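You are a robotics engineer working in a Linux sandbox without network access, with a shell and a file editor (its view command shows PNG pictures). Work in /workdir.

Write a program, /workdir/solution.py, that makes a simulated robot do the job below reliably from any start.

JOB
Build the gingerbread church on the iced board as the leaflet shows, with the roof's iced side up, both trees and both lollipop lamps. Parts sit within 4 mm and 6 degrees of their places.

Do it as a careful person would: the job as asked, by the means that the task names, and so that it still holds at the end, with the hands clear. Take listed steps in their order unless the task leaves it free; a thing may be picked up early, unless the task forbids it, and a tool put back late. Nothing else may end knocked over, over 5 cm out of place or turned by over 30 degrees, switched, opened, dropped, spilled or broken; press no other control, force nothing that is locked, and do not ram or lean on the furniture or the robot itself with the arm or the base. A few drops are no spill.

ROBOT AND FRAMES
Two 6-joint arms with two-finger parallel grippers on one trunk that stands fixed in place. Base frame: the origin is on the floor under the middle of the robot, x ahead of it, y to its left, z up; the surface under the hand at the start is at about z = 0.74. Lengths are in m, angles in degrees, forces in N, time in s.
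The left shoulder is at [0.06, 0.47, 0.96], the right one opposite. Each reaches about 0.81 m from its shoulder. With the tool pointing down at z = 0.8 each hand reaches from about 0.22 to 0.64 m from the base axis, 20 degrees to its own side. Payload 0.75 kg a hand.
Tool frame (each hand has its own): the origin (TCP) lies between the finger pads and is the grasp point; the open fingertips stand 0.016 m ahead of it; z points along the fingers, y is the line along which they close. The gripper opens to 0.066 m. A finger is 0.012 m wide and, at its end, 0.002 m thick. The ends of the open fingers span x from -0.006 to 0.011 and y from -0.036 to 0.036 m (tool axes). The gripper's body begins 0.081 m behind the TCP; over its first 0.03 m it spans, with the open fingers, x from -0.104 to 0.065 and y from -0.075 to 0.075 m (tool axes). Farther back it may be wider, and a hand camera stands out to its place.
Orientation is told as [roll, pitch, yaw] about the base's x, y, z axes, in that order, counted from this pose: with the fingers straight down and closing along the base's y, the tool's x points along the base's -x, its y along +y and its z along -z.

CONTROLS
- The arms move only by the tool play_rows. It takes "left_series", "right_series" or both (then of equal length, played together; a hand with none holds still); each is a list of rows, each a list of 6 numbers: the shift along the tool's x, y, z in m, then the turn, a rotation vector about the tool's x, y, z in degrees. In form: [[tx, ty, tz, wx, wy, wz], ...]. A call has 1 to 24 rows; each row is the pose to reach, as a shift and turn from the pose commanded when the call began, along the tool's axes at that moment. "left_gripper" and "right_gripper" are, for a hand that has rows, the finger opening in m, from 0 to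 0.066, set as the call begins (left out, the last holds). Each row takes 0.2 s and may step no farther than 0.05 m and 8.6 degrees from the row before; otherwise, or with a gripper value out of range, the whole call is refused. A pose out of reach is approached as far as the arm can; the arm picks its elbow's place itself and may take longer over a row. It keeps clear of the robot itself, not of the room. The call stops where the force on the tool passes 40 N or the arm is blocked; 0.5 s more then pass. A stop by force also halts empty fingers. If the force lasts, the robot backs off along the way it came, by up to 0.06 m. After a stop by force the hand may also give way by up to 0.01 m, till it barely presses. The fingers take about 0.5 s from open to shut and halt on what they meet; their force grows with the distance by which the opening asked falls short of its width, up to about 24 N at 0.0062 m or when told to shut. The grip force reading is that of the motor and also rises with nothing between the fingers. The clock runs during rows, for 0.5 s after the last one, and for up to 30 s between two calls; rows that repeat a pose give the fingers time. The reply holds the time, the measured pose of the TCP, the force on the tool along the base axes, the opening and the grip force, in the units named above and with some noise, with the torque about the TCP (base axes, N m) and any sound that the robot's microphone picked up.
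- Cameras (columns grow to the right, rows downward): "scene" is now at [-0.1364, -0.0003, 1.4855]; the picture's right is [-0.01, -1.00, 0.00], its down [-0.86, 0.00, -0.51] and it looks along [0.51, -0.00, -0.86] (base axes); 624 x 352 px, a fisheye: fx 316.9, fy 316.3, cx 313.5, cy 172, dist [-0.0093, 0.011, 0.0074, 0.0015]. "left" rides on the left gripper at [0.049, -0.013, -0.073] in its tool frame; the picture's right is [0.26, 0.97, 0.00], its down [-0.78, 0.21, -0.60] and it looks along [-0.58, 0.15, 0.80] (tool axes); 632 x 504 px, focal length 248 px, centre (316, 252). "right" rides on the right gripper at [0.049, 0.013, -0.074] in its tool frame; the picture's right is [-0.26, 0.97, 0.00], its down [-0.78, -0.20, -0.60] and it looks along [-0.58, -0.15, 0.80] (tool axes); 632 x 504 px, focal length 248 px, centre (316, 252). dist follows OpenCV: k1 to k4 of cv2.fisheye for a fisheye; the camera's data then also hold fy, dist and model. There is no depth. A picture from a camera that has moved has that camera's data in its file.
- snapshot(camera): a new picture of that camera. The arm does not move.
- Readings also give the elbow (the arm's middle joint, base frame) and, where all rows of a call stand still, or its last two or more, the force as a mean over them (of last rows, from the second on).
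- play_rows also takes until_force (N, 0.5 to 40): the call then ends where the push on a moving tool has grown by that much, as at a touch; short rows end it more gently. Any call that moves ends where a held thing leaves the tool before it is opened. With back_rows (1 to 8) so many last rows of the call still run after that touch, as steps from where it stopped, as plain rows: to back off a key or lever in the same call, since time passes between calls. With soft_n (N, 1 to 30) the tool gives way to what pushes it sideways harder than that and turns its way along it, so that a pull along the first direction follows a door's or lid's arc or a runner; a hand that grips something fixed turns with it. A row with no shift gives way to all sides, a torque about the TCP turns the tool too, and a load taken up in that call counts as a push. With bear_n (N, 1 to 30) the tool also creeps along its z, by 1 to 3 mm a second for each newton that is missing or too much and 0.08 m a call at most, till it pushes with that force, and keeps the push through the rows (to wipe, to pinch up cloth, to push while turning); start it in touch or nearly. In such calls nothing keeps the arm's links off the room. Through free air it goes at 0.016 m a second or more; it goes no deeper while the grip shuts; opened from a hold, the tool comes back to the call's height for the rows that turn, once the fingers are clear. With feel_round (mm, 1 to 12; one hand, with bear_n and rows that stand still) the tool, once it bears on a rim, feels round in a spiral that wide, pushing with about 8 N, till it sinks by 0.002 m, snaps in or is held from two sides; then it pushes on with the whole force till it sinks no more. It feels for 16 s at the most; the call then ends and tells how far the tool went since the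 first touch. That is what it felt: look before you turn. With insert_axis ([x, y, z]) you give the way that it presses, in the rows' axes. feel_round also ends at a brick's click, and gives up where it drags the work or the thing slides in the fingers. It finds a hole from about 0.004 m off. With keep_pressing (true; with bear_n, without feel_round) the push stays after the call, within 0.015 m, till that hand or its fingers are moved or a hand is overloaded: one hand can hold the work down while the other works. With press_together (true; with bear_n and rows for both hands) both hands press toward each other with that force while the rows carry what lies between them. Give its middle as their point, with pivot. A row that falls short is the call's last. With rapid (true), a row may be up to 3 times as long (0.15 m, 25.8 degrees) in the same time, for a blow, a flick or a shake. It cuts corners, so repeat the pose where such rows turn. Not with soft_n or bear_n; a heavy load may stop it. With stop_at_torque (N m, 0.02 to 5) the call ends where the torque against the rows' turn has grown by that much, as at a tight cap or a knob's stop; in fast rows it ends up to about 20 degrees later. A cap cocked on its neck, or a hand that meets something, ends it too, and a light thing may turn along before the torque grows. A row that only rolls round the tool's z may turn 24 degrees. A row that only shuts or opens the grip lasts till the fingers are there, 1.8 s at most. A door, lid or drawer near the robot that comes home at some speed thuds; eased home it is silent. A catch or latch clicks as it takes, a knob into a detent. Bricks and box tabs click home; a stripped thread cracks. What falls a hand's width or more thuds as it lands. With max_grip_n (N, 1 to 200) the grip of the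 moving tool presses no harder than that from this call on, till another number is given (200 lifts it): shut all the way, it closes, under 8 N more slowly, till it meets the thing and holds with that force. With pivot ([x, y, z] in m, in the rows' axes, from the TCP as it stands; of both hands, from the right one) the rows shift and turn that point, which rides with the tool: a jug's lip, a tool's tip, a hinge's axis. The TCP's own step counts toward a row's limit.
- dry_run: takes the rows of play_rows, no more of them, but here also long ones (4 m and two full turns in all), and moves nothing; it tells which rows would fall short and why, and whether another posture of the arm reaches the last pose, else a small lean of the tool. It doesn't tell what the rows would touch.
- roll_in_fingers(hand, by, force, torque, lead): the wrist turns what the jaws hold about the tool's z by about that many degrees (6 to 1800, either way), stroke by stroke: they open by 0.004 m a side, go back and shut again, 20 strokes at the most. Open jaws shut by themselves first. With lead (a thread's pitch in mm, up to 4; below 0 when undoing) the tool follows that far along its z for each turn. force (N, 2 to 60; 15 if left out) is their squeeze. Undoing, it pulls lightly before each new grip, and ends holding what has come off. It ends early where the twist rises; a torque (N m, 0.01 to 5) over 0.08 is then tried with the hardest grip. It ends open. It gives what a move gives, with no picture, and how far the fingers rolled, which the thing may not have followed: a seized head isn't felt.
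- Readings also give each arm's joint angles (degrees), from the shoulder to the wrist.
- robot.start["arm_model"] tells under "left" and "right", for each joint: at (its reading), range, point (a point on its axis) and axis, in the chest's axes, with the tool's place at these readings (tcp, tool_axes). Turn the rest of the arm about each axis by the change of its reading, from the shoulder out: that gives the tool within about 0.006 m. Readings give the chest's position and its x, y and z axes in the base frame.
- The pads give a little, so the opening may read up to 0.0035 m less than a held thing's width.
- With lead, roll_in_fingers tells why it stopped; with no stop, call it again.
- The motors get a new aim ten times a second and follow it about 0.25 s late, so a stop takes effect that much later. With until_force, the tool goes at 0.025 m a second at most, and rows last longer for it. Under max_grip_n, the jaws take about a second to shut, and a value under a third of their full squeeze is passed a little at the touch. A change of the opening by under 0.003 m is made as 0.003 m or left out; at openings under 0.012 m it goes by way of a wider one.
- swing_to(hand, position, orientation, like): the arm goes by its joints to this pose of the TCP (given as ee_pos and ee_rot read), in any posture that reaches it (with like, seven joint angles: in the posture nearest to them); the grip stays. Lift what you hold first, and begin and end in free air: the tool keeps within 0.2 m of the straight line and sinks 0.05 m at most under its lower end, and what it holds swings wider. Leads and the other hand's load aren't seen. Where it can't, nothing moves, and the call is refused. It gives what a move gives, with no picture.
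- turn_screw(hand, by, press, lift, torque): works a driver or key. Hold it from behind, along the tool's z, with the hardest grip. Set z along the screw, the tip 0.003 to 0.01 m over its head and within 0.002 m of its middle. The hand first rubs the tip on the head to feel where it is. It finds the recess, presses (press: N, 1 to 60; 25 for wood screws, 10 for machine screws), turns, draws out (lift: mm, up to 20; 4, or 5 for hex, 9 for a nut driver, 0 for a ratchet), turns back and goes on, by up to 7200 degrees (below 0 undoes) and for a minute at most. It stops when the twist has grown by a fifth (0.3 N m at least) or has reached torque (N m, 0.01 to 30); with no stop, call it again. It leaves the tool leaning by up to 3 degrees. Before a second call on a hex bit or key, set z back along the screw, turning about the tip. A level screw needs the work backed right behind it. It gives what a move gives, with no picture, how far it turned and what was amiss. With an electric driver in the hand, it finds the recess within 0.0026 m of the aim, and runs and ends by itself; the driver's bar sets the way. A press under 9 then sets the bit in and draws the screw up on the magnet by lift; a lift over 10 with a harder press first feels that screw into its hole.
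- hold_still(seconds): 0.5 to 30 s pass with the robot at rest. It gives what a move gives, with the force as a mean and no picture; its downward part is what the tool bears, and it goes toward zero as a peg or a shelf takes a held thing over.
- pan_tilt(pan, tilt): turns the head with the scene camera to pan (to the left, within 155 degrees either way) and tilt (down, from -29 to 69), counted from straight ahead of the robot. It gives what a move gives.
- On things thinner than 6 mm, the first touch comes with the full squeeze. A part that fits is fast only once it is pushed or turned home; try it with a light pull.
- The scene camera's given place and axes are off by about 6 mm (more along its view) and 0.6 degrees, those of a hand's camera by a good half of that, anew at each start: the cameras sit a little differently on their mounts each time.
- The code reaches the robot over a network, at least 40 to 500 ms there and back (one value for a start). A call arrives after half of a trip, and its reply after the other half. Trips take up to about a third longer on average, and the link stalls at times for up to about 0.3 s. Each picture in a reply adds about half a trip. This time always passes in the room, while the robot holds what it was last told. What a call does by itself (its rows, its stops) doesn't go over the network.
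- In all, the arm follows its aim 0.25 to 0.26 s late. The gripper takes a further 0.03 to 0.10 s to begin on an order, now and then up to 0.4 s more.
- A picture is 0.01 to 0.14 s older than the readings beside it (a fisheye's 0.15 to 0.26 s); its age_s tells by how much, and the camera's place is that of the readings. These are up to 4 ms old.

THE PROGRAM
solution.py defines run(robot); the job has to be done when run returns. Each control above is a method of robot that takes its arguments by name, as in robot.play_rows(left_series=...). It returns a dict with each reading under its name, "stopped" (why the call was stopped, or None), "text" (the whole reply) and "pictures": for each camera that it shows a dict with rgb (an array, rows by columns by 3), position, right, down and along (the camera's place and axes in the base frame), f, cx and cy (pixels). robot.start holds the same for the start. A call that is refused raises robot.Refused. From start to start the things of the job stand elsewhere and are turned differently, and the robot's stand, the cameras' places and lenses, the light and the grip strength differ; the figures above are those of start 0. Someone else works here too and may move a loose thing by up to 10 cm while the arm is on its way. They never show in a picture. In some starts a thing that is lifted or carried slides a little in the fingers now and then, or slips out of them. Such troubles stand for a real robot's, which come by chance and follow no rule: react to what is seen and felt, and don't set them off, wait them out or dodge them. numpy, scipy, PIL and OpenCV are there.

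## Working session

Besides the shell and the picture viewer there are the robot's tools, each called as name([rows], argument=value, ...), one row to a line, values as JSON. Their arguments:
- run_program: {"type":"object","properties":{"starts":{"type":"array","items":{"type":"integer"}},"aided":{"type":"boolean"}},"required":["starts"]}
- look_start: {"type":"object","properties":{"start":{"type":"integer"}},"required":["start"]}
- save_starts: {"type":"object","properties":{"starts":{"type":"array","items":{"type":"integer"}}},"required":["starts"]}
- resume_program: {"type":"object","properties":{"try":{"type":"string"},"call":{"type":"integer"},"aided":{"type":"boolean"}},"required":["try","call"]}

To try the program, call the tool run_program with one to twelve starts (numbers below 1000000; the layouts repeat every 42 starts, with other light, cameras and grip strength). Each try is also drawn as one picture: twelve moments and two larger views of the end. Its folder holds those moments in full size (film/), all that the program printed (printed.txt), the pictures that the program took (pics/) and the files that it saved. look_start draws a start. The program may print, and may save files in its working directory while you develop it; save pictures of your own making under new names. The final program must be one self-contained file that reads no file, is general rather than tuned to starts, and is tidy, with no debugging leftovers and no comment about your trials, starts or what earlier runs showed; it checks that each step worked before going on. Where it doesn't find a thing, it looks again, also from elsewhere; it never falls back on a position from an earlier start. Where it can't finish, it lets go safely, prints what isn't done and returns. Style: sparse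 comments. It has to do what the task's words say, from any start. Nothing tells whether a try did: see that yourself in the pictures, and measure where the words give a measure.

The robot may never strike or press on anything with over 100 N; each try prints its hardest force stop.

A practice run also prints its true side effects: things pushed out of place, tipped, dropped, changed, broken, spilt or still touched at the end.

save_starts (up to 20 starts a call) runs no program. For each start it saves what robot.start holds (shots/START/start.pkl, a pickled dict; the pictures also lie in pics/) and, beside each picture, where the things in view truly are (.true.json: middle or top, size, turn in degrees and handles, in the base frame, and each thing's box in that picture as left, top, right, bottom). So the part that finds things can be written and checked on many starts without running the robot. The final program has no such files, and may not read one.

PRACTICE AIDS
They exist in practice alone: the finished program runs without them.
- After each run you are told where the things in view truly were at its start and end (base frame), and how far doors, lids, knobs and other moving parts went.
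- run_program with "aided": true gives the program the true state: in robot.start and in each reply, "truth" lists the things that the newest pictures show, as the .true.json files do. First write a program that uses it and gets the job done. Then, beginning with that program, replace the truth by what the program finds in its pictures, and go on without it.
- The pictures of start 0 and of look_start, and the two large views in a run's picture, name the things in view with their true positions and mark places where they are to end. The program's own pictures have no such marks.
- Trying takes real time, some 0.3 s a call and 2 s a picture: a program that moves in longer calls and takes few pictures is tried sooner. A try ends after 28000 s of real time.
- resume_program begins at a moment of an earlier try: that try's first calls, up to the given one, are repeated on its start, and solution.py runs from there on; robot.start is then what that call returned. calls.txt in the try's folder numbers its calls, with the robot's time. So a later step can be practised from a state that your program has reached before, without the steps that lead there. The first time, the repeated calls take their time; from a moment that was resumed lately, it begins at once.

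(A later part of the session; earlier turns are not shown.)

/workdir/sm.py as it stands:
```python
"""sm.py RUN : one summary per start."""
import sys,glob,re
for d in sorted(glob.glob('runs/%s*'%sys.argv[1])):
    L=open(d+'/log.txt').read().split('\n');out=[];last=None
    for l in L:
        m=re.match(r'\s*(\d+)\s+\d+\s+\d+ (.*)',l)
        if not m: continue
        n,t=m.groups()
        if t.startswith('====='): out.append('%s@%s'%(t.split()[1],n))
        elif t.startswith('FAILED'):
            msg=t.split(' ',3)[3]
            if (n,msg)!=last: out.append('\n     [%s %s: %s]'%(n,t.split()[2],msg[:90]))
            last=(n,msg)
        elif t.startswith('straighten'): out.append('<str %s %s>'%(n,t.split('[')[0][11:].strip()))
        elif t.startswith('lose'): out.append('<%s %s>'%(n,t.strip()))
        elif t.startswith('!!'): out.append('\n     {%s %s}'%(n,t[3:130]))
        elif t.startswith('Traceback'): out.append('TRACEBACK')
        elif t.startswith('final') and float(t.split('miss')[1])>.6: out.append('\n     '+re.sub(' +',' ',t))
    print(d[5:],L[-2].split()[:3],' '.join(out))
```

```bash
cd /workdir; python3 sm.py 078 | cut -c1-260; grep -h "FAILED\|straighten" runs/078_start*/log.txt | cut -c1-200 | head -40; for s in runs/078_start*; do echo $s; grep -h "final " $s/log.txt | awk '{printf "%s ", $0; print ""}' | cut -c1-160 | sed -n 9,14p; done
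```

```text
078_start264 ['1120', '2724', '2378'] <55 lose lollipop> 0@78 1@108 2@149 3@194 4@238 5@271 6@323 7@382 8@452 9@484 10@522 
     [528 close_on: the cap is not where it was] <536 lose spire> <542 lose cap> 10@547 11@635 12@669 13@717 14@771 15@820 16@855 17@911 18@956 <971 lose lollipop> <str 1067 lollipop> 19@1070
078_start265 ['1151', '2962', '2475'] 
     [36 close_on: the board is not where it was] 0@57 1@89 2@138 3@193 4@246 5@299 6@347 7@402 8@465 9@497 10@531 11@567 <str 653 candy cane> <str 690 candy cane> 12@694 13@739 14@781 15@820 16@861 17@911 18@955 <970 lose lollipop> 19@1028 <str 1107 lollipop>
     final 8 roof panel [ -3.6 1.0 1.1 mm -0.1 0.0 -0.1 deg] miss 0.97 
     final 13 cross [ -1.7 -1.8 -0.5 mm 0.2 0.0 0.6 deg] miss 0.63
078_start266 ['1071', '2618', '2288'] <80 lose lollipop> 0@105 1@136 2@180 3@247 4@294 5@332 6@360 7@407 8@455 9@486 <str 545 roof panel> 10@549 11@585 <str 645 candy cane> 12@650 13@686 14@720 15@756 16@793 17@838 18@880 <893 lose lollipop> <914 lose lollipop
078_start267 ['1263', '3355', '2790'] 0@47 1@80 2@117 3@170 4@220 5@272 6@319 7@384 8@439 9@467 10@500 11@535 12@561 13@593 14@640 15@689 16@723 17@765 18@810 <str 900 lollipop> <str 936 lollipop> <str 970 lollipop> 19@973 <986 lose lollipop> <str 1078 lollipo
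     [1169 measure_held: things do not look as expected around the held lollipop] <str 1183 lollipop> <str 1216 lollipop> <str 1252 lollipop> 
     final 11 candy cane [ -0.6 -0.3 2.7 mm 0.2 0.0 -0.2 deg] miss 0.70
078_start268 ['1050', '2527', '2265'] 0@48 1@80 2@132 3@206 4@278 5@309 6@335 7@369 8@407 9@436 10@484 11@518 12@546 <str 664 candy cane> 11@669 13@709 14@758 15@793 16@826 17@869 18@912 19@974 <987 lose lollipop> 
     final 13 cross [ 2.0 -1.2 0.4 mm 0.3 0.1 -0.2 deg] miss 0.61
078_start269 ['1136', '2854', '2478'] 0@48 1@81 2@115 3@160 4@209 5@241 6@278 7@334 8@404 9@438 10@472 11@505 <str 585 candy cane> <str 623 candy cane> 12@628 13@671 14@708 15@747 16@781 17@844 18@905 <919 lose lollipop> 19@988 <1002 lose lollipop> <str 1088 l
078_start270 ['1086', '2905', '2392'] 0@102 1@136 2@168 3@219 4@265 5@297 6@339 7@395 8@459 9@489 10@526 11@568 <str 600 cap> 12@602 13@644 14@698 15@730 16@817 17@879 18@941 <954 lose lollipop> 19@1005 <1018 lose lollipop>
078_start271 ['1131', '3133', '2511'] 0@46 1@80 2@123 3@173 4@220 5@255 6@288 7@351 8@403 9@434 10@470 11@513 12@541 13@581 14@636 15@671 16@721 17@785 18@842 <856 lose lollipop> 19@910 <str 984 lollipop> <str 1015 lollipop> <str 1048 lollipop> <str 1084 lolli
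078_start272 ['698', '1639', '1354'] 0@47 1@80 2@112 3@159 4@208 5@242 6@279 7@335 8@388 9@423 10@452 11@486 12@541 13@578 14@628 15@698 
     [698 carry: no way to carry the lower tree half] 15@698 15@698 15@698 15@698 15@698 15@698 
     final 9 roof panel [ 2.3 0.2 0.4 mm 0.0 0.1 0.1 deg] miss 0.61
078_start273 ['1155', '2802', '2333'] 0@46 1@77 2@110 3@154 4@196 5@242 <300 lose lower tower wall> 5@309 6@386 7@441 8@498 9@533 10@566 11@599 12@636 13@679 14@730 15@766 16@824 17@882 18@924 
     [937 close_on: the fingers missed the lollipop] 18@943 
     [956 close_on: the fingers missed the lollipop] 18@962 <976 lose lollipop> 19@1043 <1056 lose lollipop> <str 1143 lollipop>
078_start274 ['974', '2341', '1972'] 
     [54 close_on: the board is not where it was] 0@70 1@99 2@148 3@204 4@251 5@283 6@319 7@357 8@402 9@433 10@463 11@495 12@524 13@565 14@606 15@638 16@673 17@714 18@760 <str 839 lollipop> <849 lose lollipop> 19@887 <str 958 lollipop> 
     final 11 candy cane [ -0.4 0.5 2.6 mm 0.2 -0.1 0.1 deg] miss 0.67
078_start275 ['1052', '2551', '2166'] 0@48 1@82 2@110 3@154 4@201 5@235 6@285 7@337 8@396 9@434 10@468 11@503 <str 537 candy cane> 12@538 13@593 14@630 15@669 16@710 17@769 18@829 <str 935 lollipop> <str 967 lollipop> 19@971 <984 lose lollipop> 
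     final 11 candy cane [ -0.6 -0.2 2.7 mm -0.0 0.0 -0.4 deg] miss 0.69
 528  1224  991 FAILED in close_on the cap is not where it was
 528  1224  991 FAILED in take the cap is not where it was
 528  1224  991 FAILED in carry the cap is not where it was
1067  2591 2260 straighten lollipop [ -0.1  -0.7  -1.1 mm   0.8  -1.1  -0.4 deg] (88.0s)
  36    93  224 FAILED in close_on the board is not where it was
  36    93  224 FAILED in draw_board_near the board is not where it was
 653  1652 1355 straighten candy cane [ -0.1  -0.7  -1.2 mm  -0.4  -0.1   0.0 deg] (189.7s)
 690  1751 1443 straighten candy cane [ -1.2  -0.7   0.4 mm  -0.3   0.2  -0.0 deg] (75.9s)
1107  2824 2381 straighten lollipop [  0.4   0.2  -0.6 mm  -4.4  -7.3  -0.8 deg] (99.3s)
1139  2917 2455 straighten lollipop [ -0.5  -0.3  -0.5 mm   0.3  -1.1   0.7 deg] (66.2s)
 545  1319 1080 straighten roof panel [ -0.6  -0.2  -0.0 mm  -0.0   0.0   0.3 deg] (56.0s)
 645  1568 1322 straighten candy cane [ -0.3   0.2  -0.9 mm   0.0   0.1  -0.0 deg] (88.1s)
1015  2476 2169 straighten lollipop [ -0.1  -0.2   0.1 mm   0.2  -0.2  -0.7 deg] (148.7s)
 900  2285 1823 straighten lollipop [ -0.0  -0.1  -0.1 mm   7.7   2.8  -0.4 deg] (100.2s)
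 936  2400 1927 straighten lollipop [  0.1   0.1  -0.4 mm  -0.1  -8.0   0.1 deg] (96.2s)
 970  2498 2044 straighten lollipop [  0.3  -0.5  -0.1 mm   0.1  -0.7   0.7 deg] (110.7s)
1078  2798 2345 straighten lollipop [  0.4   0.5   0.1 mm   3.5  -7.8   0.4 deg] (95.9s)
1114  2910 2449 straighten lollipop [ -0.1   0.3  -0.2 mm   7.0   4.5   0.7 deg] (98.5s)
1146  2998 2508 straighten lollipop [ -0.9   0.1  -0.8 mm   6.9   4.0   0.3 deg] (55.3s)
1169  3075 2558 FAILED in measure_held things do not look as expected around the held lollipop
1183  3106 2580 straighten lollipop [  0.1  -0.3  -0.0 mm   7.5   3.8  -0.1 deg] (69.3s)
1216  3206 2665 straighten lollipop [ -0.6   0.1  -0.2 mm   7.6   4.3  -0.1 deg] (79.0s)
1252  3308 2764 straighten lollipop [ -0.1   0.2  -0.4 mm  -0.6  -0.1  -0.3 deg] (93.2s)
 664  1590 1350 straighten candy cane [ -1.1   0.4  12.3 mm  -0.2   0.7  -0.0 deg] (182.1s)
 585  1445 1219 straighten candy cane [ -0.6  -0.5  -1.4 mm  -0.7  -0.1  -0.0 deg] (120.5s)
 623  1546 1330 straighten candy cane [  0.0  -0.5   2.3 mm  -0.1  -0.0   0.0 deg] (100.8s)
1088  2702 2359 straighten lollipop [ -0.2   0.1  -0.3 mm  -2.2   8.0  -0.3 deg] (98.7s)
1121  2798 2450 straighten lollipop [  0.1  -0.4  -0.7 mm   0.5  -0.5  -0.5 deg] (83.9s)
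 600  1604 1350 straighten cap [ -0.0  -1.9   0.6 mm  -0.3   0.5  -0.1 deg] (7.7s)
 984  2678 2101 straighten lollipop [  0.2  -0.1  -0.5 mm  -7.9   2.1   0.1 deg] (128.2s)
1015  2770 2196 straighten lollipop [  0.6  -0.4  -0.1 mm  -3.4   7.6   0.1 deg] (87.6s)
1048  2869 2305 straighten lollipop [ -0.2  -0.1  -0.3 mm  -5.7   7.5  -0.2 deg] (102.5s)
1084  2984 2423 straighten lollipop [  0.2   0.1   0.2 mm   4.8  -1.8  -0.5 deg] (112.9s)
1119  3084 2492 straighten lollipop [ -0.1   0.0  -0.3 mm   0.3  -0.8  -0.2 deg] (63.2s)
 698  1639 1348 FAILED in carry no way to carry the lower tree half
 698  1639 1349 FAILED in carry no way to carry the lower tree half
 698  1639 1350 FAILED in carry no way to carry the lower tree half
 698  1639 1350 FAILED in carry no way to carry the lower tree half
 698  1639 1351 FAILED in carry no way to carry the lower tree half
 698  1639 1353 FAILED in carry no way to carry the lower tree half
runs/078_start264
1120  2724 2378 final 8 roof panel [ -0.9   0.1   0.6 mm   0.0   0.1  -0.1 deg] miss 0.25 
1120  2724 2378 final 9 roof panel [  1.6   0.4   1.0 mm   0.0   0.1  -0.1 deg] miss 0.49 
1120  2724 2378 final 10 cap [  0.2   0.2   0.0 mm   0.1   0.2  -0.5 deg] miss 0.10 
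1120  2724 2378 final 11 candy cane [ -0.6   0.4  -0.6 mm   0.1   0.0  -0.2 deg] miss 0.24 
1120  2724 2378 final 12 spire [  0.5   0.8   0.6 mm   0.1   0.1   0.1 deg] miss 0.27 
1120  2724 2378 final 13 cross [  0.0   1.3   0.5 mm  -0.3   0.3  -0.4 deg] miss 0.37 
runs/078_start265
1151  2962 2475 final 8 roof panel [ -3.6   1.0   1.1 mm  -0.1   0.0  -0.1 deg] miss 0.97 
1151  2962 2475 final 9 roof panel [  1.8  -0.4   0.4 mm  -0.0  -0.1   0.0 deg] miss 0.46 
1151  2962 2475 final 10 cap [  0.3  -0.9  -0.1 mm  -0.0  -0.2  -0.4 deg] miss 0.24 
1151  2962 2475 final 11 candy cane [ -0.8  -0.8   1.4 mm  -0.2  -0.5   0.1 deg] miss 0.45 
1151  2962 2475 final 12 spire [ -0.8  -1.0  -0.0 mm   0.2  -0.2   0.4 deg] miss 0.36 
1151  2962 2475 final 13 cross [ -1.7  -1.8  -0.5 mm   0.2   0.0   0.6 deg] miss 0.63 
runs/078_start266
1071  2618 2288 final 8 roof panel [ -0.3   0.4   0.6 mm  -0.0  -0.1   0.0 deg] miss 0.21 
1071  2618 2288 final 9 roof panel [  0.7   0.4   0.6 mm  -0.2   0.0   0.1 deg] miss 0.26 
1071  2618 2288 final 10 cap [ -0.1   0.7   0.0 mm   0.0   0.1   0.7 deg] miss 0.19 
1071  2618 2288 final 11 candy cane [ -0.5   0.3  -0.8 mm  -0.1  -0.4   0.1 deg] miss 0.25 
1071  2618 2288 final 12 spire [  0.3   0.9   0.6 mm   0.0  -0.2  -0.1 deg] miss 0.27 
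1071  2618 2288 final 13 cross [  0.8   0.9  -0.3 mm   0.8  -0.3  -0.3 deg] miss 0.27 
runs/078_start267
1263  3355 2790 final 8 roof panel [ -0.2   0.3   0.8 mm  -0.1   0.0  -0.0 deg] miss 0.23 
1263  3355 2790 final 9 roof panel [  0.6  -0.2   0.5 mm  -0.1   0.0  -0.0 deg] miss 0.20 
1263  3355 2790 final 10 cap [ -0.2   0.3  -0.0 mm  -0.3   0.1  -0.7 deg] miss 0.12 
1263  3355 2790 final 11 candy cane [ -0.6  -0.3   2.7 mm   0.2   0.0  -0.2 deg] miss 0.70 
1263  3355 2790 final 12 spire [  0.9   1.2   0.5 mm  -0.2  -0.1  -0.5 deg] miss 0.41 
1263  3355 2790 final 13 cross [  1.4   1.7   0.2 mm  -0.2   0.1  -0.1 deg] miss 0.57 
runs/078_start268
1050  2527 2265 final 8 roof panel [  1.0   0.5   0.6 mm   0.0  -0.1  -0.1 deg] miss 0.32 
1050  2527 2265 final 9 roof panel [ -1.9   1.1   0.6 mm  -0.2   0.1   0.1 deg] miss 0.57 
1050  2527 2265 final 10 cap [ -0.1  -0.6   0.0 mm  -0.1   0.1   0.1 deg] miss 0.15 
1050  2527 2265 final 11 candy cane [ -0.5   0.1  -1.4 mm  -0.0   0.1  -0.1 deg] miss 0.37 
1050  2527 2265 final 12 spire [  0.9  -0.7   0.8 mm   0.0   0.2  -0.3 deg] miss 0.38 
1050  2527 2265 final 13 cross [  2.0  -1.2   0.4 mm   0.3   0.1  -0.2 deg] miss 0.61 
runs/078_start269
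1136  2854 2478 final 8 roof panel [ -1.1   0.7   0.7 mm   0.1  -0.1   0.3 deg] miss 0.37 
1136  2854 2478 final 9 roof panel [ -0.6   0.5   0.9 mm  -0.1  -0.1   0.1 deg] miss 0.31 
1136  2854 2478 final 10 cap [ -0.0  -0.1   0.3 mm   0.0   0.0  -1.4 deg] miss 0.24 
1136  2854 2478 final 11 candy cane [ -0.8   0.1  -1.0 mm  -0.2   0.2  -0.0 deg] miss 0.31 
1136  2854 2478 final 12 spire [ -0.0   0.1   0.7 mm   0.3   0.3  -0.1 deg] miss 0.18 
1136  2854 2478 final 13 cross [  0.2   0.5   0.6 mm  -0.3  -0.3   0.1 deg] miss 0.22 
runs/078_start270
1086  2905 2392 final 8 roof panel [ -0.8   0.6   1.1 mm  -0.2   0.1  -0.0 deg] miss 0.38 
1086  2905 2392 final 9 roof panel [ -1.0   0.2   0.4 mm   0.1   0.1   0.0 deg] miss 0.26 
1086  2905 2392 final 10 cap [  0.9  -0.4   0.1 mm   0.1  -0.1  -0.7 deg] miss 0.24 
1086  2905 2392 final 11 candy cane [ -1.0  -0.5   0.3 mm  -0.2   0.2   0.0 deg] miss 0.29 
1086  2905 2392 final 12 spire [ -0.5  -0.3   0.6 mm   0.1   0.0  -0.1 deg] miss 0.21 
1086  2905 2392 final 13 cross [ -1.2  -0.5   0.2 mm   0.3  -0.1   0.4 deg] miss 0.35 
runs/078_start271
1131  3133 2511 final 8 roof panel [ -0.0   0.3   0.9 mm  -0.1  -0.1  -0.0 deg] miss 0.25 
1131  3133 2511 final 9 roof panel [  0.2   0.6   0.5 mm   0.0  -0.1   0.1 deg] miss 0.19 
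1131  3133 2511 final 10 cap [ -0.3   0.6   0.0 mm  -0.1  -0.0  -1.0 deg] miss 0.18 
1131  3133 2511 final 11 candy cane [ -1.0  -0.2   0.5 mm  -0.5  -0.5  -0.2 deg] miss 0.28 
1131  3133 2511 final 12 spire [  0.9   1.1   0.6 mm   0.0  -0.0   0.0 deg] miss 0.37 
1131  3133 2511 final 13 cross [  0.9   1.7   0.3 mm  -0.1  -0.2   0.2 deg] miss 0.49 
runs/078_start272
 698  1639 1354 final 8 roof panel [ -1.0   0.2   0.8 mm  -0.2  -0.0  -0.3 deg] miss 0.33 
 698  1639 1354 final 9 roof panel [  2.3   0.2   0.4 mm   0.0   0.1   0.1 deg] miss 0.61 
 698  1639 1354 final 10 cap [  0.0   0.8   0.1 mm  -0.2  -0.1  -1.3 deg] miss 0.23 
 698  1639 1354 final 11 candy cane [ -0.8  -0.4   1.2 mm  -0.1  -0.1  -0.0 deg] miss 0.37 
 698  1639 1354 final 12 spire [  0.1   0.3   0.6 mm   0.5  -0.1   0.1 deg] miss 0.15 
 698  1639 1354 final 13 cross [ -0.4  -0.9  -0.2 mm   0.3   0.4  -0.1 deg] miss 0.26 
runs/078_start273
1155  2802 2333 final 8 roof panel [  0.8  -0.0   1.0 mm  -0.2  -0.3   0.4 deg] miss 0.29 
1155  2802 2333 final 9 roof panel [ -0.2  -0.0   0.7 mm  -0.1  -0.3   0.3 deg] miss 0.21 
1155  2802 2333 final 10 cap [  0.7  -0.5   0.1 mm  -0.2  -0.0  -1.8 deg] miss 0.30 
1155  2802 2333 final 11 candy cane [ -0.4  -0.3   0.6 mm  -0.4   0.1  -0.3 deg] miss 0.20 
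1155  2802 2333 final 12 spire [  0.0   0.2   0.5 mm   0.1   0.0   0.3 deg] miss 0.13 
1155  2802 2333 final 13 cross [ -0.3   0.7   0.2 mm  -0.0  -0.1   0.2 deg] miss 0.19 
runs/078_start274
 974  2341 1972 final 8 roof panel [ -1.8   0.2   0.4 mm  -0.2   0.2  -0.2 deg] miss 0.44 
 974  2341 1972 final 9 roof panel [ -0.4   0.9   0.8 mm  -0.1   0.2  -0.1 deg] miss 0.33 
 974  2341 1972 final 10 cap [ -0.1  -0.1   0.1 mm  -0.2  -0.0   0.5 deg] miss 0.09 
 974  2341 1972 final 11 candy cane [ -0.4   0.5   2.6 mm   0.2  -0.1   0.1 deg] miss 0.67 
 974  2341 1972 final 12 spire [ -0.1   0.4   0.8 mm   0.1   0.1   0.3 deg] miss 0.22 
 974  2341 1972 final 13 cross [ -0.4  -0.0   0.2 mm   0.1   0.2  -0.5 deg] miss 0.11 
runs/078_start275
1052  2551 2166 final 8 roof panel [  0.4   0.5   0.7 mm  -0.1   0.1   0.0 deg] miss 0.24 
1052  2551 2166 final 9 roof panel [ -0.0  -0.0   0.4 mm  -0.2   0.0  -0.0 deg] miss 0.10 
1052  2551 2166 final 10 cap [ -0.6  -0.0  -0.0 mm  -0.3  -0.1  -0.7 deg] miss 0.14 
1052  2551 2166 final 11 candy cane [ -0.6  -0.2   2.7 mm  -0.0   0.0  -0.4 deg] miss 0.69 
1052  2551 2166 final 12 spire [  0.4  -0.4   0.6 mm  -0.1  -0.1   0.0 deg] miss 0.18 
1052  2551 2166 final 13 cross [ -0.1   0.2   0.3 mm  -0.4  -0.0   0.4 deg] miss 0.11 
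```

```bash
cd /workdir && tail -60 runs/078_start272/log.txt | cut -c1-220; cat src/i_plan.py
```

```text
 681  1603 1325 line l off [ -0.3   0.1  -0.7 mm   0.1   0.1   0.2 deg] f [-0.1  0.8  1.3] part [ -0.7   0.4  10.4 mm   0.1   0.1   0.3 deg]
 682  1606 1326 line l off [ -0.5   1.2  -1.8 mm   0.1   0.2  -0.2 deg] f [-1.8  2.   2.2] part [ -1.0   1.3   9.3 mm   0.1   0.3  -0.1 deg]
 683  1609 1328 line l off [ -0.5  -0.4   0.2 mm   0.0   0.0   0.0 deg] f [0.3 1.  2. ] part [ -0.3  -0.8  11.3 mm   0.0   0.0   0.0 deg]
 684  1611 1328 sink part [  0.1  -1.0   4.9 mm   0.0   0.0   0.1 deg] step 6.6 f [-0.3  0.2  2. ] 
 685  1612 1329 sink part [  0.4  -0.9   4.4 mm   0.1  -0.1  -0.0 deg] step 1.5 f [0.5 0.7 2.9] 
 686  1613 1330 sink part [  0.4  -0.8   2.3 mm   0.1  -0.1  -0.0 deg] step 1.5 f [0.  0.3 1.5] 
 687  1614 1330 sink part [  0.4  -0.7   0.9 mm   0.2  -0.1  -0.0 deg] step 1.5 f [1.4 0.3 3. ] 
 688  1615 1331 sink part [  0.4  -1.0  -0.4 mm   0.2  -0.1  -0.0 deg] step 1.3 f [0.7 0.2 2.4] 
 688  1615 1331 peck lower tree half 8 through (12.6s)
 689  1615 1334 look r bo0:62/170 ritr2:45/154 nawa3:52/41 nawa4:53/50 ga5:48/73 ga6:74/54 ropa7:49/31 ropa8:62/180 lotowa10:45/105 uptowa13:52/68 lotrha14:63/104 
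 691  1618 1336 grip l 9.2 -> 8.4 0.0 N 
 692  1620 1336 grip l 15 -> 15.4 0.0 N 
 693  1623 1337 line l off [  0.0   0.2  -0.8 mm  -0.0  -0.2   0.1 deg] f [ 4.3 -5.6 -2.3]  
 694  1623 1341 look r bo0:63/169 ritr2:46/154 nawa3:53/40 nawa4:54/50 ga5:49/70 ga6:73/54 ropa7:44/30 ropa8:64/239 lotowa10:46/114 uptowa13:58/74 lotrha14:63/140 ca19:69/35 
 695  1623 1344 look l bo0:57/230 ritr2:72/269 ga6:75/34 ropa8:68/128 lotrha14:61/93 lotrha15:78/129 uptrha16:72/24 
 695  1623 1344 placed 14 lower tree half [  0.0  -0.4  -0.7 mm   0.2  -0.3   0.2 deg] true-est -
 698  1639 1348 checkpoint 698
 698  1639 1348 ===== 15 lower tree half
 698  1639 1348 plan NONE 
 698  1639 1348 FAILED in carry no way to carry the lower tree half
 698  1639 1348 checkpoint 698
 698  1639 1348 ===== 15 lower tree half
 698  1639 1349 plan NONE 
 698  1639 1349 FAILED in carry no way to carry the lower tree half
 698  1639 1349 checkpoint 698
 698  1639 1349 ===== 15 lower tree half
 698  1639 1350 plan NONE 
 698  1639 1350 FAILED in carry no way to carry the lower tree half
 698  1639 1350 checkpoint 698
 698  1639 1350 ===== 15 lower tree half
 698  1639 1350 plan NONE 
 698  1639 1350 FAILED in carry no way to carry the lower tree half
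 698  1639 1350 checkpoint 698
 698  1639 1350 ===== 15 lower tree half
 698  1639 1351 plan NONE 
 698  1639 1351 FAILED in carry no way to carry the lower tree half
 698  1639 1351 checkpoint 698
 698  1639 1351 ===== 15 lower tree half
 698  1639 1353 plan NONE 
 698  1639 1353 FAILED in carry no way to carry the lower tree half
 698  1639 1353 checkpoint 698
 698  1639 1353 ===== 15 lower tree half
 698  1639 1354 plan NONE 
 698  1639 1354 FAILED in carry no way to carry the lower tree half
 698  1639 1354 final 0 gable [ -0.0  -0.7   0.0 mm  -0.3  -0.2   0.1 deg] miss 0.11
 698  1639 1354 final 1 gable [ -0.1  -0.4  -0.4 mm  -0.2   0.1   0.0 deg] miss 0.13
 698  1639 1354 final 2 nave wall [  0.0  -0.1  -0.2 mm   0.0  -0.1  -0.2 deg] miss 0.05
 698  1639 1354 final 3 nave wall [  0.8  -0.4  -0.1 mm  -0.2   0.1  -0.5 deg] miss 0.23
 698  1639 1354 final 4 lower tower wall [ -0.6  -0.5  -0.2 mm  -0.0  -0.1  -0.1 deg] miss 0.22
 698  1639 1354 final 5 lower tower wall [  0.5  -0.4  -0.2 mm   0.0  -0.2   0.2 deg] miss 0.14
 698  1639 1354 final 6 upper tower wall [  0.5  -1.3  -0.3 mm   0.0   0.0  -1.9 deg] miss 0.35
 698  1639 1354 final 7 upper tower wall [  0.2   0.7  -0.2 mm   0.2  -0.0  -1.0 deg] miss 0.17
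 698  1639 1354 final 8 roof panel [ -1.0   0.2   0.8 mm  -0.2  -0.0  -0.3 deg] miss 0.33
 698  1639 1354 final 9 roof panel [  2.3   0.2   0.4 mm   0.0   0.1   0.1 deg] miss 0.61
 698  1639 1354 final 10 cap [  0.0   0.8   0.1 mm  -0.2  -0.1  -1.3 deg] miss 0.23
 698  1639 1354 final 11 candy cane [ -0.8  -0.4   1.2 mm  -0.1  -0.1  -0.0 deg] miss 0.37
 698  1639 1354 final 12 spire [  0.1   0.3   0.6 mm   0.5  -0.1   0.1 deg] miss 0.15
 698  1639 1354 final 13 cross [ -0.4  -0.9  -0.2 mm   0.3   0.4  -0.1 deg] miss 0.26
 698  1639 1354 final 14 lower tree half [  0.0  -0.4  -0.7 mm   0.2  -0.3   0.2 deg] miss 0.23
 698  1639 1354 end [array([ 1.22,  0.3 , -0.39, -0.73,  3.36,  2.59]), array([ 0.81,  0.41, -0.84,  0.43, -0.25, -3.13])]


# ---------------------------------------------------------------- grasps and hand-overs

SPINS = [turn('z', a) for a in range(0, 360, 15)]
SYMMETRIES = {'roof panel': [EYE], 'cap': SPINS[::6], 'spire': SPINS, 'lollipop': SPINS,
              'candy cane': SPINS + [S @ turn('x', 180) for S in SPINS]}
# Where round things may be held: height on the axis, width, cost.
BARRELS = {'lollipop': [(58, 17.8, 0)],
           'spire': [(74, 17, 0), (55, 22.5, 0), (40, 28.4, 0), (25, 34.3, 0), (7, 39.2, 0.5)],
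           'candy cane': [(z, 11.8, z / 40) for z in (0, 15, 30, 45)]}
# How a hemmed-in lamp may be taken out: height, width, cost, slant of the grip across the axis.
MAKESHIFTS = [(58, 21, 4, 45), (58, 21, 4, -45), (58, 21, 5, 25), (58, 21, 5, -25), (40, 4.1, 35, 0), (22, 4.1, 35, 0)]
# Where plates may be held by their edges: x, z, width.
EDGES = {'gable': [(53.3, 46, 19.3)], 'nave wall': [(64.3, 25, 11.2)], 'lower tree half': [(0, 5, 51.8)],
         'upper tree half': [(0, 5, 51.8)], 'lower tower wall': [(0, 72, 32.6), (28.8, 72, 10.2)],
         'upper tower wall': [(0, 53, 32.6), (28.8, 53, 10.2)], 'cross': [(0, 23.5, 27.6), (0, 33, 8.2)]}
PAD = np.array([(x, 0, z) for x in (-1, 3, 7) for z in (-6, -1, 4, 9, 14)]) * MM
BACK_OFF, ROOM_TO_GRASP, ROOM_TO_LET_GO = 45, 16, 9


def symmetries(kind):
    return np.array(SYMMETRIES.get(kind, SPINS[::12]))


def face_grasps(shape, sides):
    run, pitch = np.arange(-110, 110), min(10, shape.radius / MM / 6)
    for tilt, offset in itertools.product(range(-120, 121, 15), np.arange(-7, 8) * pitch):
        start = moved(EYE, shape.middle) @ turn('y', tilt) @ DOWN @ shift(offset)
        inside = shape.distance(apply(start, np.outer(run, [0, 0, MM]))) < 0
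        for depth, side in itertools.product((-6, 3, 12) if inside.any() else (), sides):
            G = start @ shift(z=run[inside.argmax()] + depth) @ side @ shift(-3)
            cover = np.mean(shape.distance(apply(G, PAD)) < 0)
            if cover > 0.45:
                yield G, 6, 6 * (1 - cover) ** 2 + abs(G[0, 3]) / (50 * MM) + abs(tilt) / 150


def edge_grasps(kind):
    for (x, z, width), angle, side in itertools.product(EDGES.get(kind, ()), range(0, 360, 15), (90, -90)):
        for reach in (5, 13.8) if kind == 'cross' else (13.8,) if 45 <= angle % 180 <= 135 else ():
            G = shift(x, 0, z) @ turn('x', angle) @ DOWN @ turn('z', side) @ shift(-3, 0, -reach)
            yield G, width, (0.6 + reach / 15 if kind == 'cross' else 4) + abs(angle % 180 - 90) / 100


def round_grasps(kind, makeshift):
    places = [(*place, 0) for place in BARRELS[kind]] + MAKESHIFTS * (makeshift and kind == 'lollipop')
    for (height, width, cost, slant), tilt, reach in itertools.product(places, range(-135, 136, 15), (1, 6, 10, 12.5)):
        G = shift(z=height) @ turn('x', slant) @ turn('y', tilt) @ DOWN @ shift(-3, 0, -reach)
        on_slope = np.clip(67.5 - apply(G, PAD)[:, 2].min() / MM, 0, 6) * (kind == 'spire' and height > 12.5)  # It would squeeze out.
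        yield G, width, cost + on_slope / 4 + (reach / 11) ** 3 / 2 + abs(tilt) / 150


def cap_grasps():
    for tilt, offset, reach in itertools.product(range(-75, 76, 15), (-20, -10, 0, 10, 20), (8, 12)):
        yield shift(offset, 0, 2.5) @ turn('y', tilt) @ DOWN @ shift(-3, 0, -reach), 58, abs(offset) / 25 + abs(tilt) / 100
    for spin, tilt, side in itertools.product((0, 45), (-20, 0, 20), SPINS[::12]):
        yield turn('z', spin) @ shift(0, 23.3, 9) @ turn('y', tilt) @ DOWN @ side @ shift(-3, 0, -12.5), 6, 2


@functools.cache
def grasps(kind, makeshift=False):
    """Tool poses in the part's frame, the widths held, and costs."""
    shape = SHAPES[kind]
    found = (round_grasps(kind, makeshift) if kind in BARRELS else cap_grasps() if kind == 'cap' else
             [*face_grasps(shape, SPINS[::12] if kind == 'roof panel' else [EYE]), *edge_grasps(kind)])
    found = [(G, width, cost) for G, width, cost in found if shape.clearance(gripper_skin(round(width) + 2), G, 3) > -0.3]
    if kind in BARRELS:
        found = [(G, width, cost) for G, width, cost in found for skin in [gripper_skin(opened(kind, width, ROOM_TO_LET_GO))]
                 if all(shape.clearance(skin, G @ shift(z=-back), 3) > 2 for back in (10, 20, 30, 40))]
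    return [np.array(column) for column in zip(*found)]


def gripper_balls(G, widths):
    """A rough hull of the gripper at each grasp: centres and radii."""
    balls = np.array([(x, e * y, z, r) for x, y, z, r in ((3, 3, 8, 4), (2, 5, -8, 9), (0, 14, -45, 20), (0, 52, -92, 24))
                      for e in (1, -1)] + [(0, 0, -110, 36), (-70, 0, -115, 30), (46, 0, -86, 17), (0, 0, -170, 34)], float)
    centres = balls[:, :3] + widths[:, None, None] / 2 * np.outer(np.r_[[1, -1] * 3, [0] * 6], [0, 1, 0])
    return (centres @ G[:, :3, :3].transpose(0, 2, 1) + G[:, None, :3, 3] / MM).astype(np.float32), balls[:, 3]


def pair_costs(kind, G, widths, H, other_widths):
    """For each grasp G and each grasp H: a cost of holding both at once, and which symmetry H takes for it."""
    (A, radii), stride = gripper_balls(G, widths), 3 if kind in BARRELS else 1
    S = symmetries(kind)[::stride]
    room = np.full((len(S), len(G), len(H)), 40, np.float32)
    for s, turned in enumerate(S):
        B = gripper_balls(turned @ H, other_widths)[0]
        for a, b in itertools.product(range(len(radii)), repeat=2):
            squares = dot(A[:, a], A[:, a])[:, None] + dot(B[:, b], B[:, b]) - 2 * A[:, a] @ B[:, b].T
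            np.minimum(room[s], np.sqrt(np.abs(squares)) - radii[a] - radii[b], out=room[s])
    # Fingers that point at each other from left and right suit the two arms best.
    cosine = np.einsum('ai,sbi->sab', G[:, :3, 2], (S[:, None] @ H)[..., :3, 2])
    costs = np.where(room > 7, 3 + 16 / np.maximum(room, 7) + 1.5 * np.abs(cosine + 0.3), np.inf)
    return costs.min(0).astype(np.float32), (stride * costs.argmin(0)).astype(np.int8)


@functools.cache
def all_pair_costs(kind):
    return pair_costs(kind, *grasps(kind)[:2], *grasps(kind)[:2])


def reach_cost(hand, ways, elbow=0):
    """Of a series of tool poses (first axis) to be passed in straight lines. With its elbow bent less, the arm is unsteady."""
    q, margin = hand.solve(ways)
    margin = np.where(np.abs(q - q[0]).max((0, -1)) < 50 * DEG, margin.min(0), -1)
    stretch = np.maximum(elbow - q[0, ..., 2] / DEG, 0)
    return np.where(margin > 2, (np.maximum(22 - margin, 0) / 12) ** 2 + (stretch / 8) ** 2, np.inf)


def opened(kind, width, room):
    """The opening around a width; a finger that goes into a slot has little room."""
    in_slot = kind.endswith(('wall', 'gable')) and width > 6
    return min(round(width) + (min(room, 5) if in_slot else room), Hand.WIDE)


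class Stage:
    """The ways to hold a part where it is picked up or set down; clearance is checked only on demand."""

    def __init__(self, hands, poses, extras, G, widths, openings, lift, obstacles, graze=0.8, elbow=0):
        self.hands, self.poses, self.widths, self.openings = hands, poses, widths, openings
        self.obstacles, self.graze = obstacles, graze
        T = poses[:, None] @ G
        self.ways = np.array([T, T @ shift(z=-15), T @ shift(z=-BACK_OFF), *(shift(z=lift * t) @ T for t in (0.15, 0.5, 1))])
        self.options = np.array([[reach_cost(hand, ways, elbow) for ways in self.ways.swapaxes(0, 1)] for hand in hands]) + extras
        self.costs, self.chosen = self.options.min(1), {}

    def check(self, h, g):
        hand, options = self.hands[h], self.options[h, :, g]
        order = np.argsort(options)[:np.isfinite(options).sum()]
        centres, radii = gripper_balls(self.ways[0, order, g], np.full(len(order), self.openings[g]))
        room = self.obstacles.distance(centres.reshape(-1, 3) * MM, 36 * MM).reshape(-1, len(radii)) / MM
        self.costs[h, g], self.chosen[h, g] = np.inf, None
        for s in order[(room > 0.7 * radii).all(1)][:12]:
            least = 7
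            for k, q in enumerate(hand.solve(self.ways[:, s, g])[0]):
                skin = hand.skin(q, self.openings[g] if k < 3 else self.widths[g], loaded=False)
                gap = self.obstacles.clearance(skin, reach=7)
                least = min(least, gap)
                cost = options[s] + (7 - least) ** 2 / 15 + 8 * max(0.8 - least, 0)
                if gap < (1.5 if k == 2 else -self.graze) or cost > self.costs[h, g] - 0.2:
                    break
            else:
                self.costs[h, g], self.chosen[h, g] = cost, self.poses[s]

    def settle(self, rest):
        """Checks the cheapest holds, given the cost of the rest of the way, until the best one is sure."""
        while True:
            h, g = np.unravel_index((self.costs + rest).argmin(), self.costs.shape)
            if (self.costs + rest)[h, g] == np.inf:
                return None
            if (h, g) in self.chosen:
                return h, g
            self.check(h, g)


class Planner(Sight):
    """Chooses the chain of grasps that takes a part to its place."""

    def meeting(self, kind, giver, G, width, H, other_width, obstacles):
        """A pose of the part in which the other hand can take it by H."""
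        taker = self.other(giver)
        for (A, a), (B, b) in itertools.permutations(((G, width), (H, other_width))):
            holding, coming = Obstacles(gripper(A, a)), gripper_skin(opened(kind, b, ROOM_TO_GRASP))
            if any(holding.clearance(coming, B @ shift(z=-back), 12) < 3.5 + back / 6 for back in (0, 20, BACK_OFF)):
                return None
        T = np.tile(EYE, (2500, 1, 1))
        T[:, :3, :3] = Rotation.from_quat(self.rng.standard_normal((len(T), 4))).as_matrix()
        T[:, :3, 3] = self.rng.uniform([0.3, -0.12, 0.9], [0.42, 0.12, 1.08], (len(T), 3))
        cost = 6 * T[:, 2, 3] + sum(reach_cost(hand, np.array([T @ K, T @ K @ shift(z=-BACK_OFF)]))
                                    for hand, K in ((giver, G), (taker, H)))
        for k in np.argsort(cost)[:min(25, np.isfinite(cost).sum())]:
            postures = [(hand, hand.solve(T[k] @ np.array([K, K @ shift(z=-BACK_OFF)]))[0]) for hand, K in ((giver, G), (taker, H))]
            skins = [np.concatenate([hand.skin(q, Hand.WIDE, False) for q in qs]) for hand, qs in postures]
            arms = [Obstacles([link for q in qs for link in hand.arm(q)]) for hand, qs in postures]
            if all(o.clearance(skin) > 22 for o, skin in zip([obstacles] * 3 + arms, [placed_skin(SHAPES[kind].skin, T[k])] + skins + skins[::-1])):
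                return T[k]
        return None

    def picking(self, part, G, widths, costs, lift, obstacles):
        upright = turn('z', np.arctan2(part.pose[2, 1], part.pose[2, 0]) / DEG * (part.kind in BARRELS))
        openings = [opened(part.kind, w, ROOM_TO_LET_GO) for w in widths]
        return Stage(self.hands, part.pose @ upright @ symmetries(part.kind), costs, G, widths, openings, lift, obstacles,
                     0.8 if part.parent else 2.8)

    def plan(self, part, goal):
        """Returns the holds (hand, grasp, width, the part's pose when taken), the pose to let go at, and the cost."""
        kind, holder = part.kind, self.holder(part)
        G, widths, costs = grasps(kind)
        costs = costs + min(goal.setbacks, 1.5) * np.random.default_rng(goal.setbacks).random(len(costs))
        pairs, turns = all_pair_costs(kind)
        if holder:
            row = pair_costs(kind, inv(part.local)[None], np.array([holder.width]), G, widths)
            G, widths, costs = np.r_[G, [inv(part.local)]], np.r_[widths, holder.width], np.r_[costs, 0]
            pairs, turns = np.pad(np.r_[pairs, row[0]], ((0, 0), (0, 1)), constant_values=np.inf), np.r_[turns, row[1]]
        obstacles, S, target = self.obstacles([part]), symmetries(kind), self.board.pose @ goal.target()
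        openings = [opened(kind, w, ROOM_TO_LET_GO) for w in widths]
        releases = np.array([R @ turned for R, _ in goal.releases for turned in S])
        place = Stage(self.hands, target @ releases, np.repeat([c for _, c in goal.releases], len(S))[:, None] + 2 * costs, G,
                      widths, openings, goal.hover, obstacles, elbow=68 if kind == 'nave wall' else 55)
        pick = self.picking(part, G, widths, 0.7 * costs, 40, obstacles)
        if holder:
            first = self.hands.index(holder), len(G) - 1
            pick.costs[:] = np.inf
            pick.costs[first], pick.chosen[first] = 0, part.pose
        pairs, meetings = np.array([pairs + 0.7 * costs] * 2, np.float32), {}
        for _ in range(600):
            chain = cheapest_chain(pick, pairs, place)
            if not chain:
                break
            steps = [(h, a, b) for (h, a), (_, b) in zip(chain, chain[1:])]
            for h, a, b in set(steps) - set(meetings):
                meetings[h, a, b] = self.meeting(kind, self.hands[h], G[a], widths[a], S[turns[a, b]] @ G[b], widths[b], obstacles)
                if meetings[h, a, b] is None:
                    alike = [(norm(G[:, :3, 3] - G[k, :3, 3]) < 11 * MM) & (norm(G[:, :3, :3] - G[k, :3, :3]).max(1) < 0.1)
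                             for k in (a, b)]
                    pairs[h] += 0.4 * np.outer(*alike)
                    pairs[h, a, b] = np.inf
            if all(meetings[step] is not None for step in steps):
                (h, g), twist = chain[0], inv(part.pose) @ pick.chosen[chain[0]]
                holds = [(self.hands[h], twist @ G[g], widths[g], part.pose)]
                for h, a, b in steps:
                    at, twist = meetings[h, a, b] @ inv(twist), twist @ S[turns[a, b]]
                    holds.append((self.hands[1 - h], twist @ G[b], widths[b], at))
                cost = pick.costs[chain[0]] + 12 * len(steps) + place.costs[chain[-1]]
                return holds, inv(target) @ place.chosen[chain[-1]] @ inv(twist), cost
        return [], None, np.inf


def cheapest_chain(pick, pairs, place):
    """The (hand, grasp) pairs from picking to placing, with at most three hand-overs."""
    def spread_out(costs, matrices):
        stages = [costs]
        for _ in range(3):
            stages.append(np.array([(c[c < np.inf, None] + m[c < np.inf]).min(0, initial=np.inf)
                                    for c, m in zip(stages[-1], matrices)])[::-1])
        return np.array(stages)

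    while True:
        arrivals = spread_out(pick.costs.astype(np.float32), pairs)
        last = place.settle(arrivals.min(0))
        if not last:
            return None
        chain = [last]
        for before in arrivals[:arrivals[:, last[0], last[1]].argmin()][::-1]:
            h, g = 1 - chain[0][0], chain[0][1]
            chain.insert(0, (h, (before[h] + pairs[h, :, g]).argmin()))
        if chain[0] in pick.chosen:
            return chain
        pick.check(*chain[0])
        pick.settle(spread_out(place.costs.astype(np.float32), pairs[::-1].transpose(0, 2, 1)).min(0))


# ---------------------------------------------------------------- the leaflet

class Goal:
    """A place on the board.

    `gates` are the heights (top, bottom) above the release between which the way is tight, `slack` is how far the part
    may be set off the middle of its supports, and `askew` is the share of the allowed error that is put up with."""

    def __init__(self, kind, at, gates, supports=(), releases=((EYE, 0),), slack=0, askew=0.9):
        self.kind, self.at, self.gates, self.supports, self.releases = kind, at, gates, supports, releases
        self.hover, self.slack, self.askew, self.part, self.setbacks = gates[0][0] + 13, np.array(slack), askew, None, 0
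        self.play, self.nudges = (5, 12) if kind == 'lollipop' else (0.8, 3)
        self.slide = np.array([0.8, 0.8, 3 if kind == 'candy cane' else 0.8])
        self.lag = 1.8 if supports and kind != 'cross' else 3
        self.low_enough = 0.7 - releases[0][0][2, 3] / MM  # Pressed down, a part slides sideways.

    def ahead(self, height):
        """The gates that a part at this height has not yet passed."""
        return [(top, bottom) for top, bottom in self.gates if height > bottom - 3.5 or not bottom]

    def miss(self, local=None):
        """How far the part, or another pose of it, is from its place, as a share of what is allowed."""
        off, middle = inv(self.at) @ (self.part.local if local is None else local), self.part.shape.middle
        degrees = np.arccos(min(off[2, 2], 1)) / DEG if self.kind in BARRELS else apart(off, EYE)[1]
        return max(norm(apply(off, middle) - middle) / (4 * MM), degrees / 6)

    def crooked(self):
        """Whether the part stands off in a way that putting it in anew would mend."""
        return (self.miss() > self.askew and all(g.part for g in self.supports)
                and self.miss() > self.miss(shift(*self.toward_place()) @ self.target()) + 0.3)

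    def toward_place(self):
        """A shift of the target, in mm, that keeps the errors of stacked parts from adding up."""
        return np.clip((self.at - self.target())[:2, 3] / MM, -self.slack, self.slack)

    def target(self, lift=0):
        """The place on the board, shifted and turned to suit where the supports really stand."""
        rows, offsets = [[0, 0, 2 * MM]], [0]
        for support in self.supports:
            point = apply(inv(support.at), self.at[:3, 3] + [0, 0, lift * MM]) * [1, 0, 1]
            nominal = apply(support.at, point)
            x, y, _ = nominal - self.at[:3, 3]
            rows += [[1, 0, -y], [0, 1, x]]
            offsets += list(apply(support.part.local, point) - nominal)[:2]
        x, y, yaw = np.linalg.lstsq(np.array(rows), np.array(offsets))[0]
        return pose((turn('z', yaw / DEG) @ self.at)[:3, :3], self.at[:3, 3] + [x, y, 0])


def leaflet():
    across, tower, nave = turn('z', 90), shift(TOWER_U, AXIS_V), shift(NAVE_U, AXIS_V)
    gables = [Goal('gable', shift(u, AXIS_V) @ across, [(8, 0)]) for u in GABLE_U]
    naves = [Goal('nave wall', nave @ shift(y=v), [(76, 68), (41, 33), (0, 0)], gables) for v in (40, -40)]
    lower = [Goal('lower tower wall', tower @ shift(u) @ across, [(8, 0)]) for u in (20, -20)]
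    upper = [Goal('upper tower wall', tower @ shift(y=v), [(125, 125), (62, 62), (0, 0)], lower) for v in (20, -20)]
    roof = [Goal('roof panel', nave @ turn('z', a) @ shift(0, -54.3, 57.6) @ turn('x', -45) @ shift(y=-2.93), [(7, 0)], gables,
                 [(shift(0, 2.93, 0.5) @ turn('x', tilt) @ shift(y=-2.93), tilt / 5) for tilt in (1, 5, 9, 12, 15, 18)], (5, 0.2), 0.75)
            for a in (180, 0)]
    cap = Goal('cap', tower @ shift(z=125.4), [(6, 0)], lower + upper, slack=0.8, askew=0.6)
    cane = Goal('candy cane', nave @ shift(z=117.3) @ turn('y', 90), [(4, 0)], gables,
                [(shift(-rise), rise / 4) for rise in (0, 2, 4)], (5, 0.2), 0.72)
    spire = Goal('spire', tower @ shift(z=130.7), [(8, 0)], [cap], slack=0.6, askew=0.66)
    cross = Goal('cross', tower @ shift(z=211.5), [(9, 0)], [spire], [(shift(z=3.5), 0)], 0.6, 0.75)
    trunks = [Goal('lower tree half', shift(u, FRONT_V), [(8, 0)]) for u in TREE_U]
    lamps = [Goal('lollipop', shift(u, FRONT_V), [(9, 0)], releases=[(shift(z=4.2), 0)], askew=0.62) for u in LAMP_U[::-1]]
    crowns = [Goal('upper tree half', trunk.at @ across, [(42, 42), (14, 0)], [trunk], [(shift(z=20), 0)]) for trunk in trunks]
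    return [*gables, *naves, *lower, *upper, *roof, cap, cane, spire, cross, *trunks, *crowns, *lamps]
```

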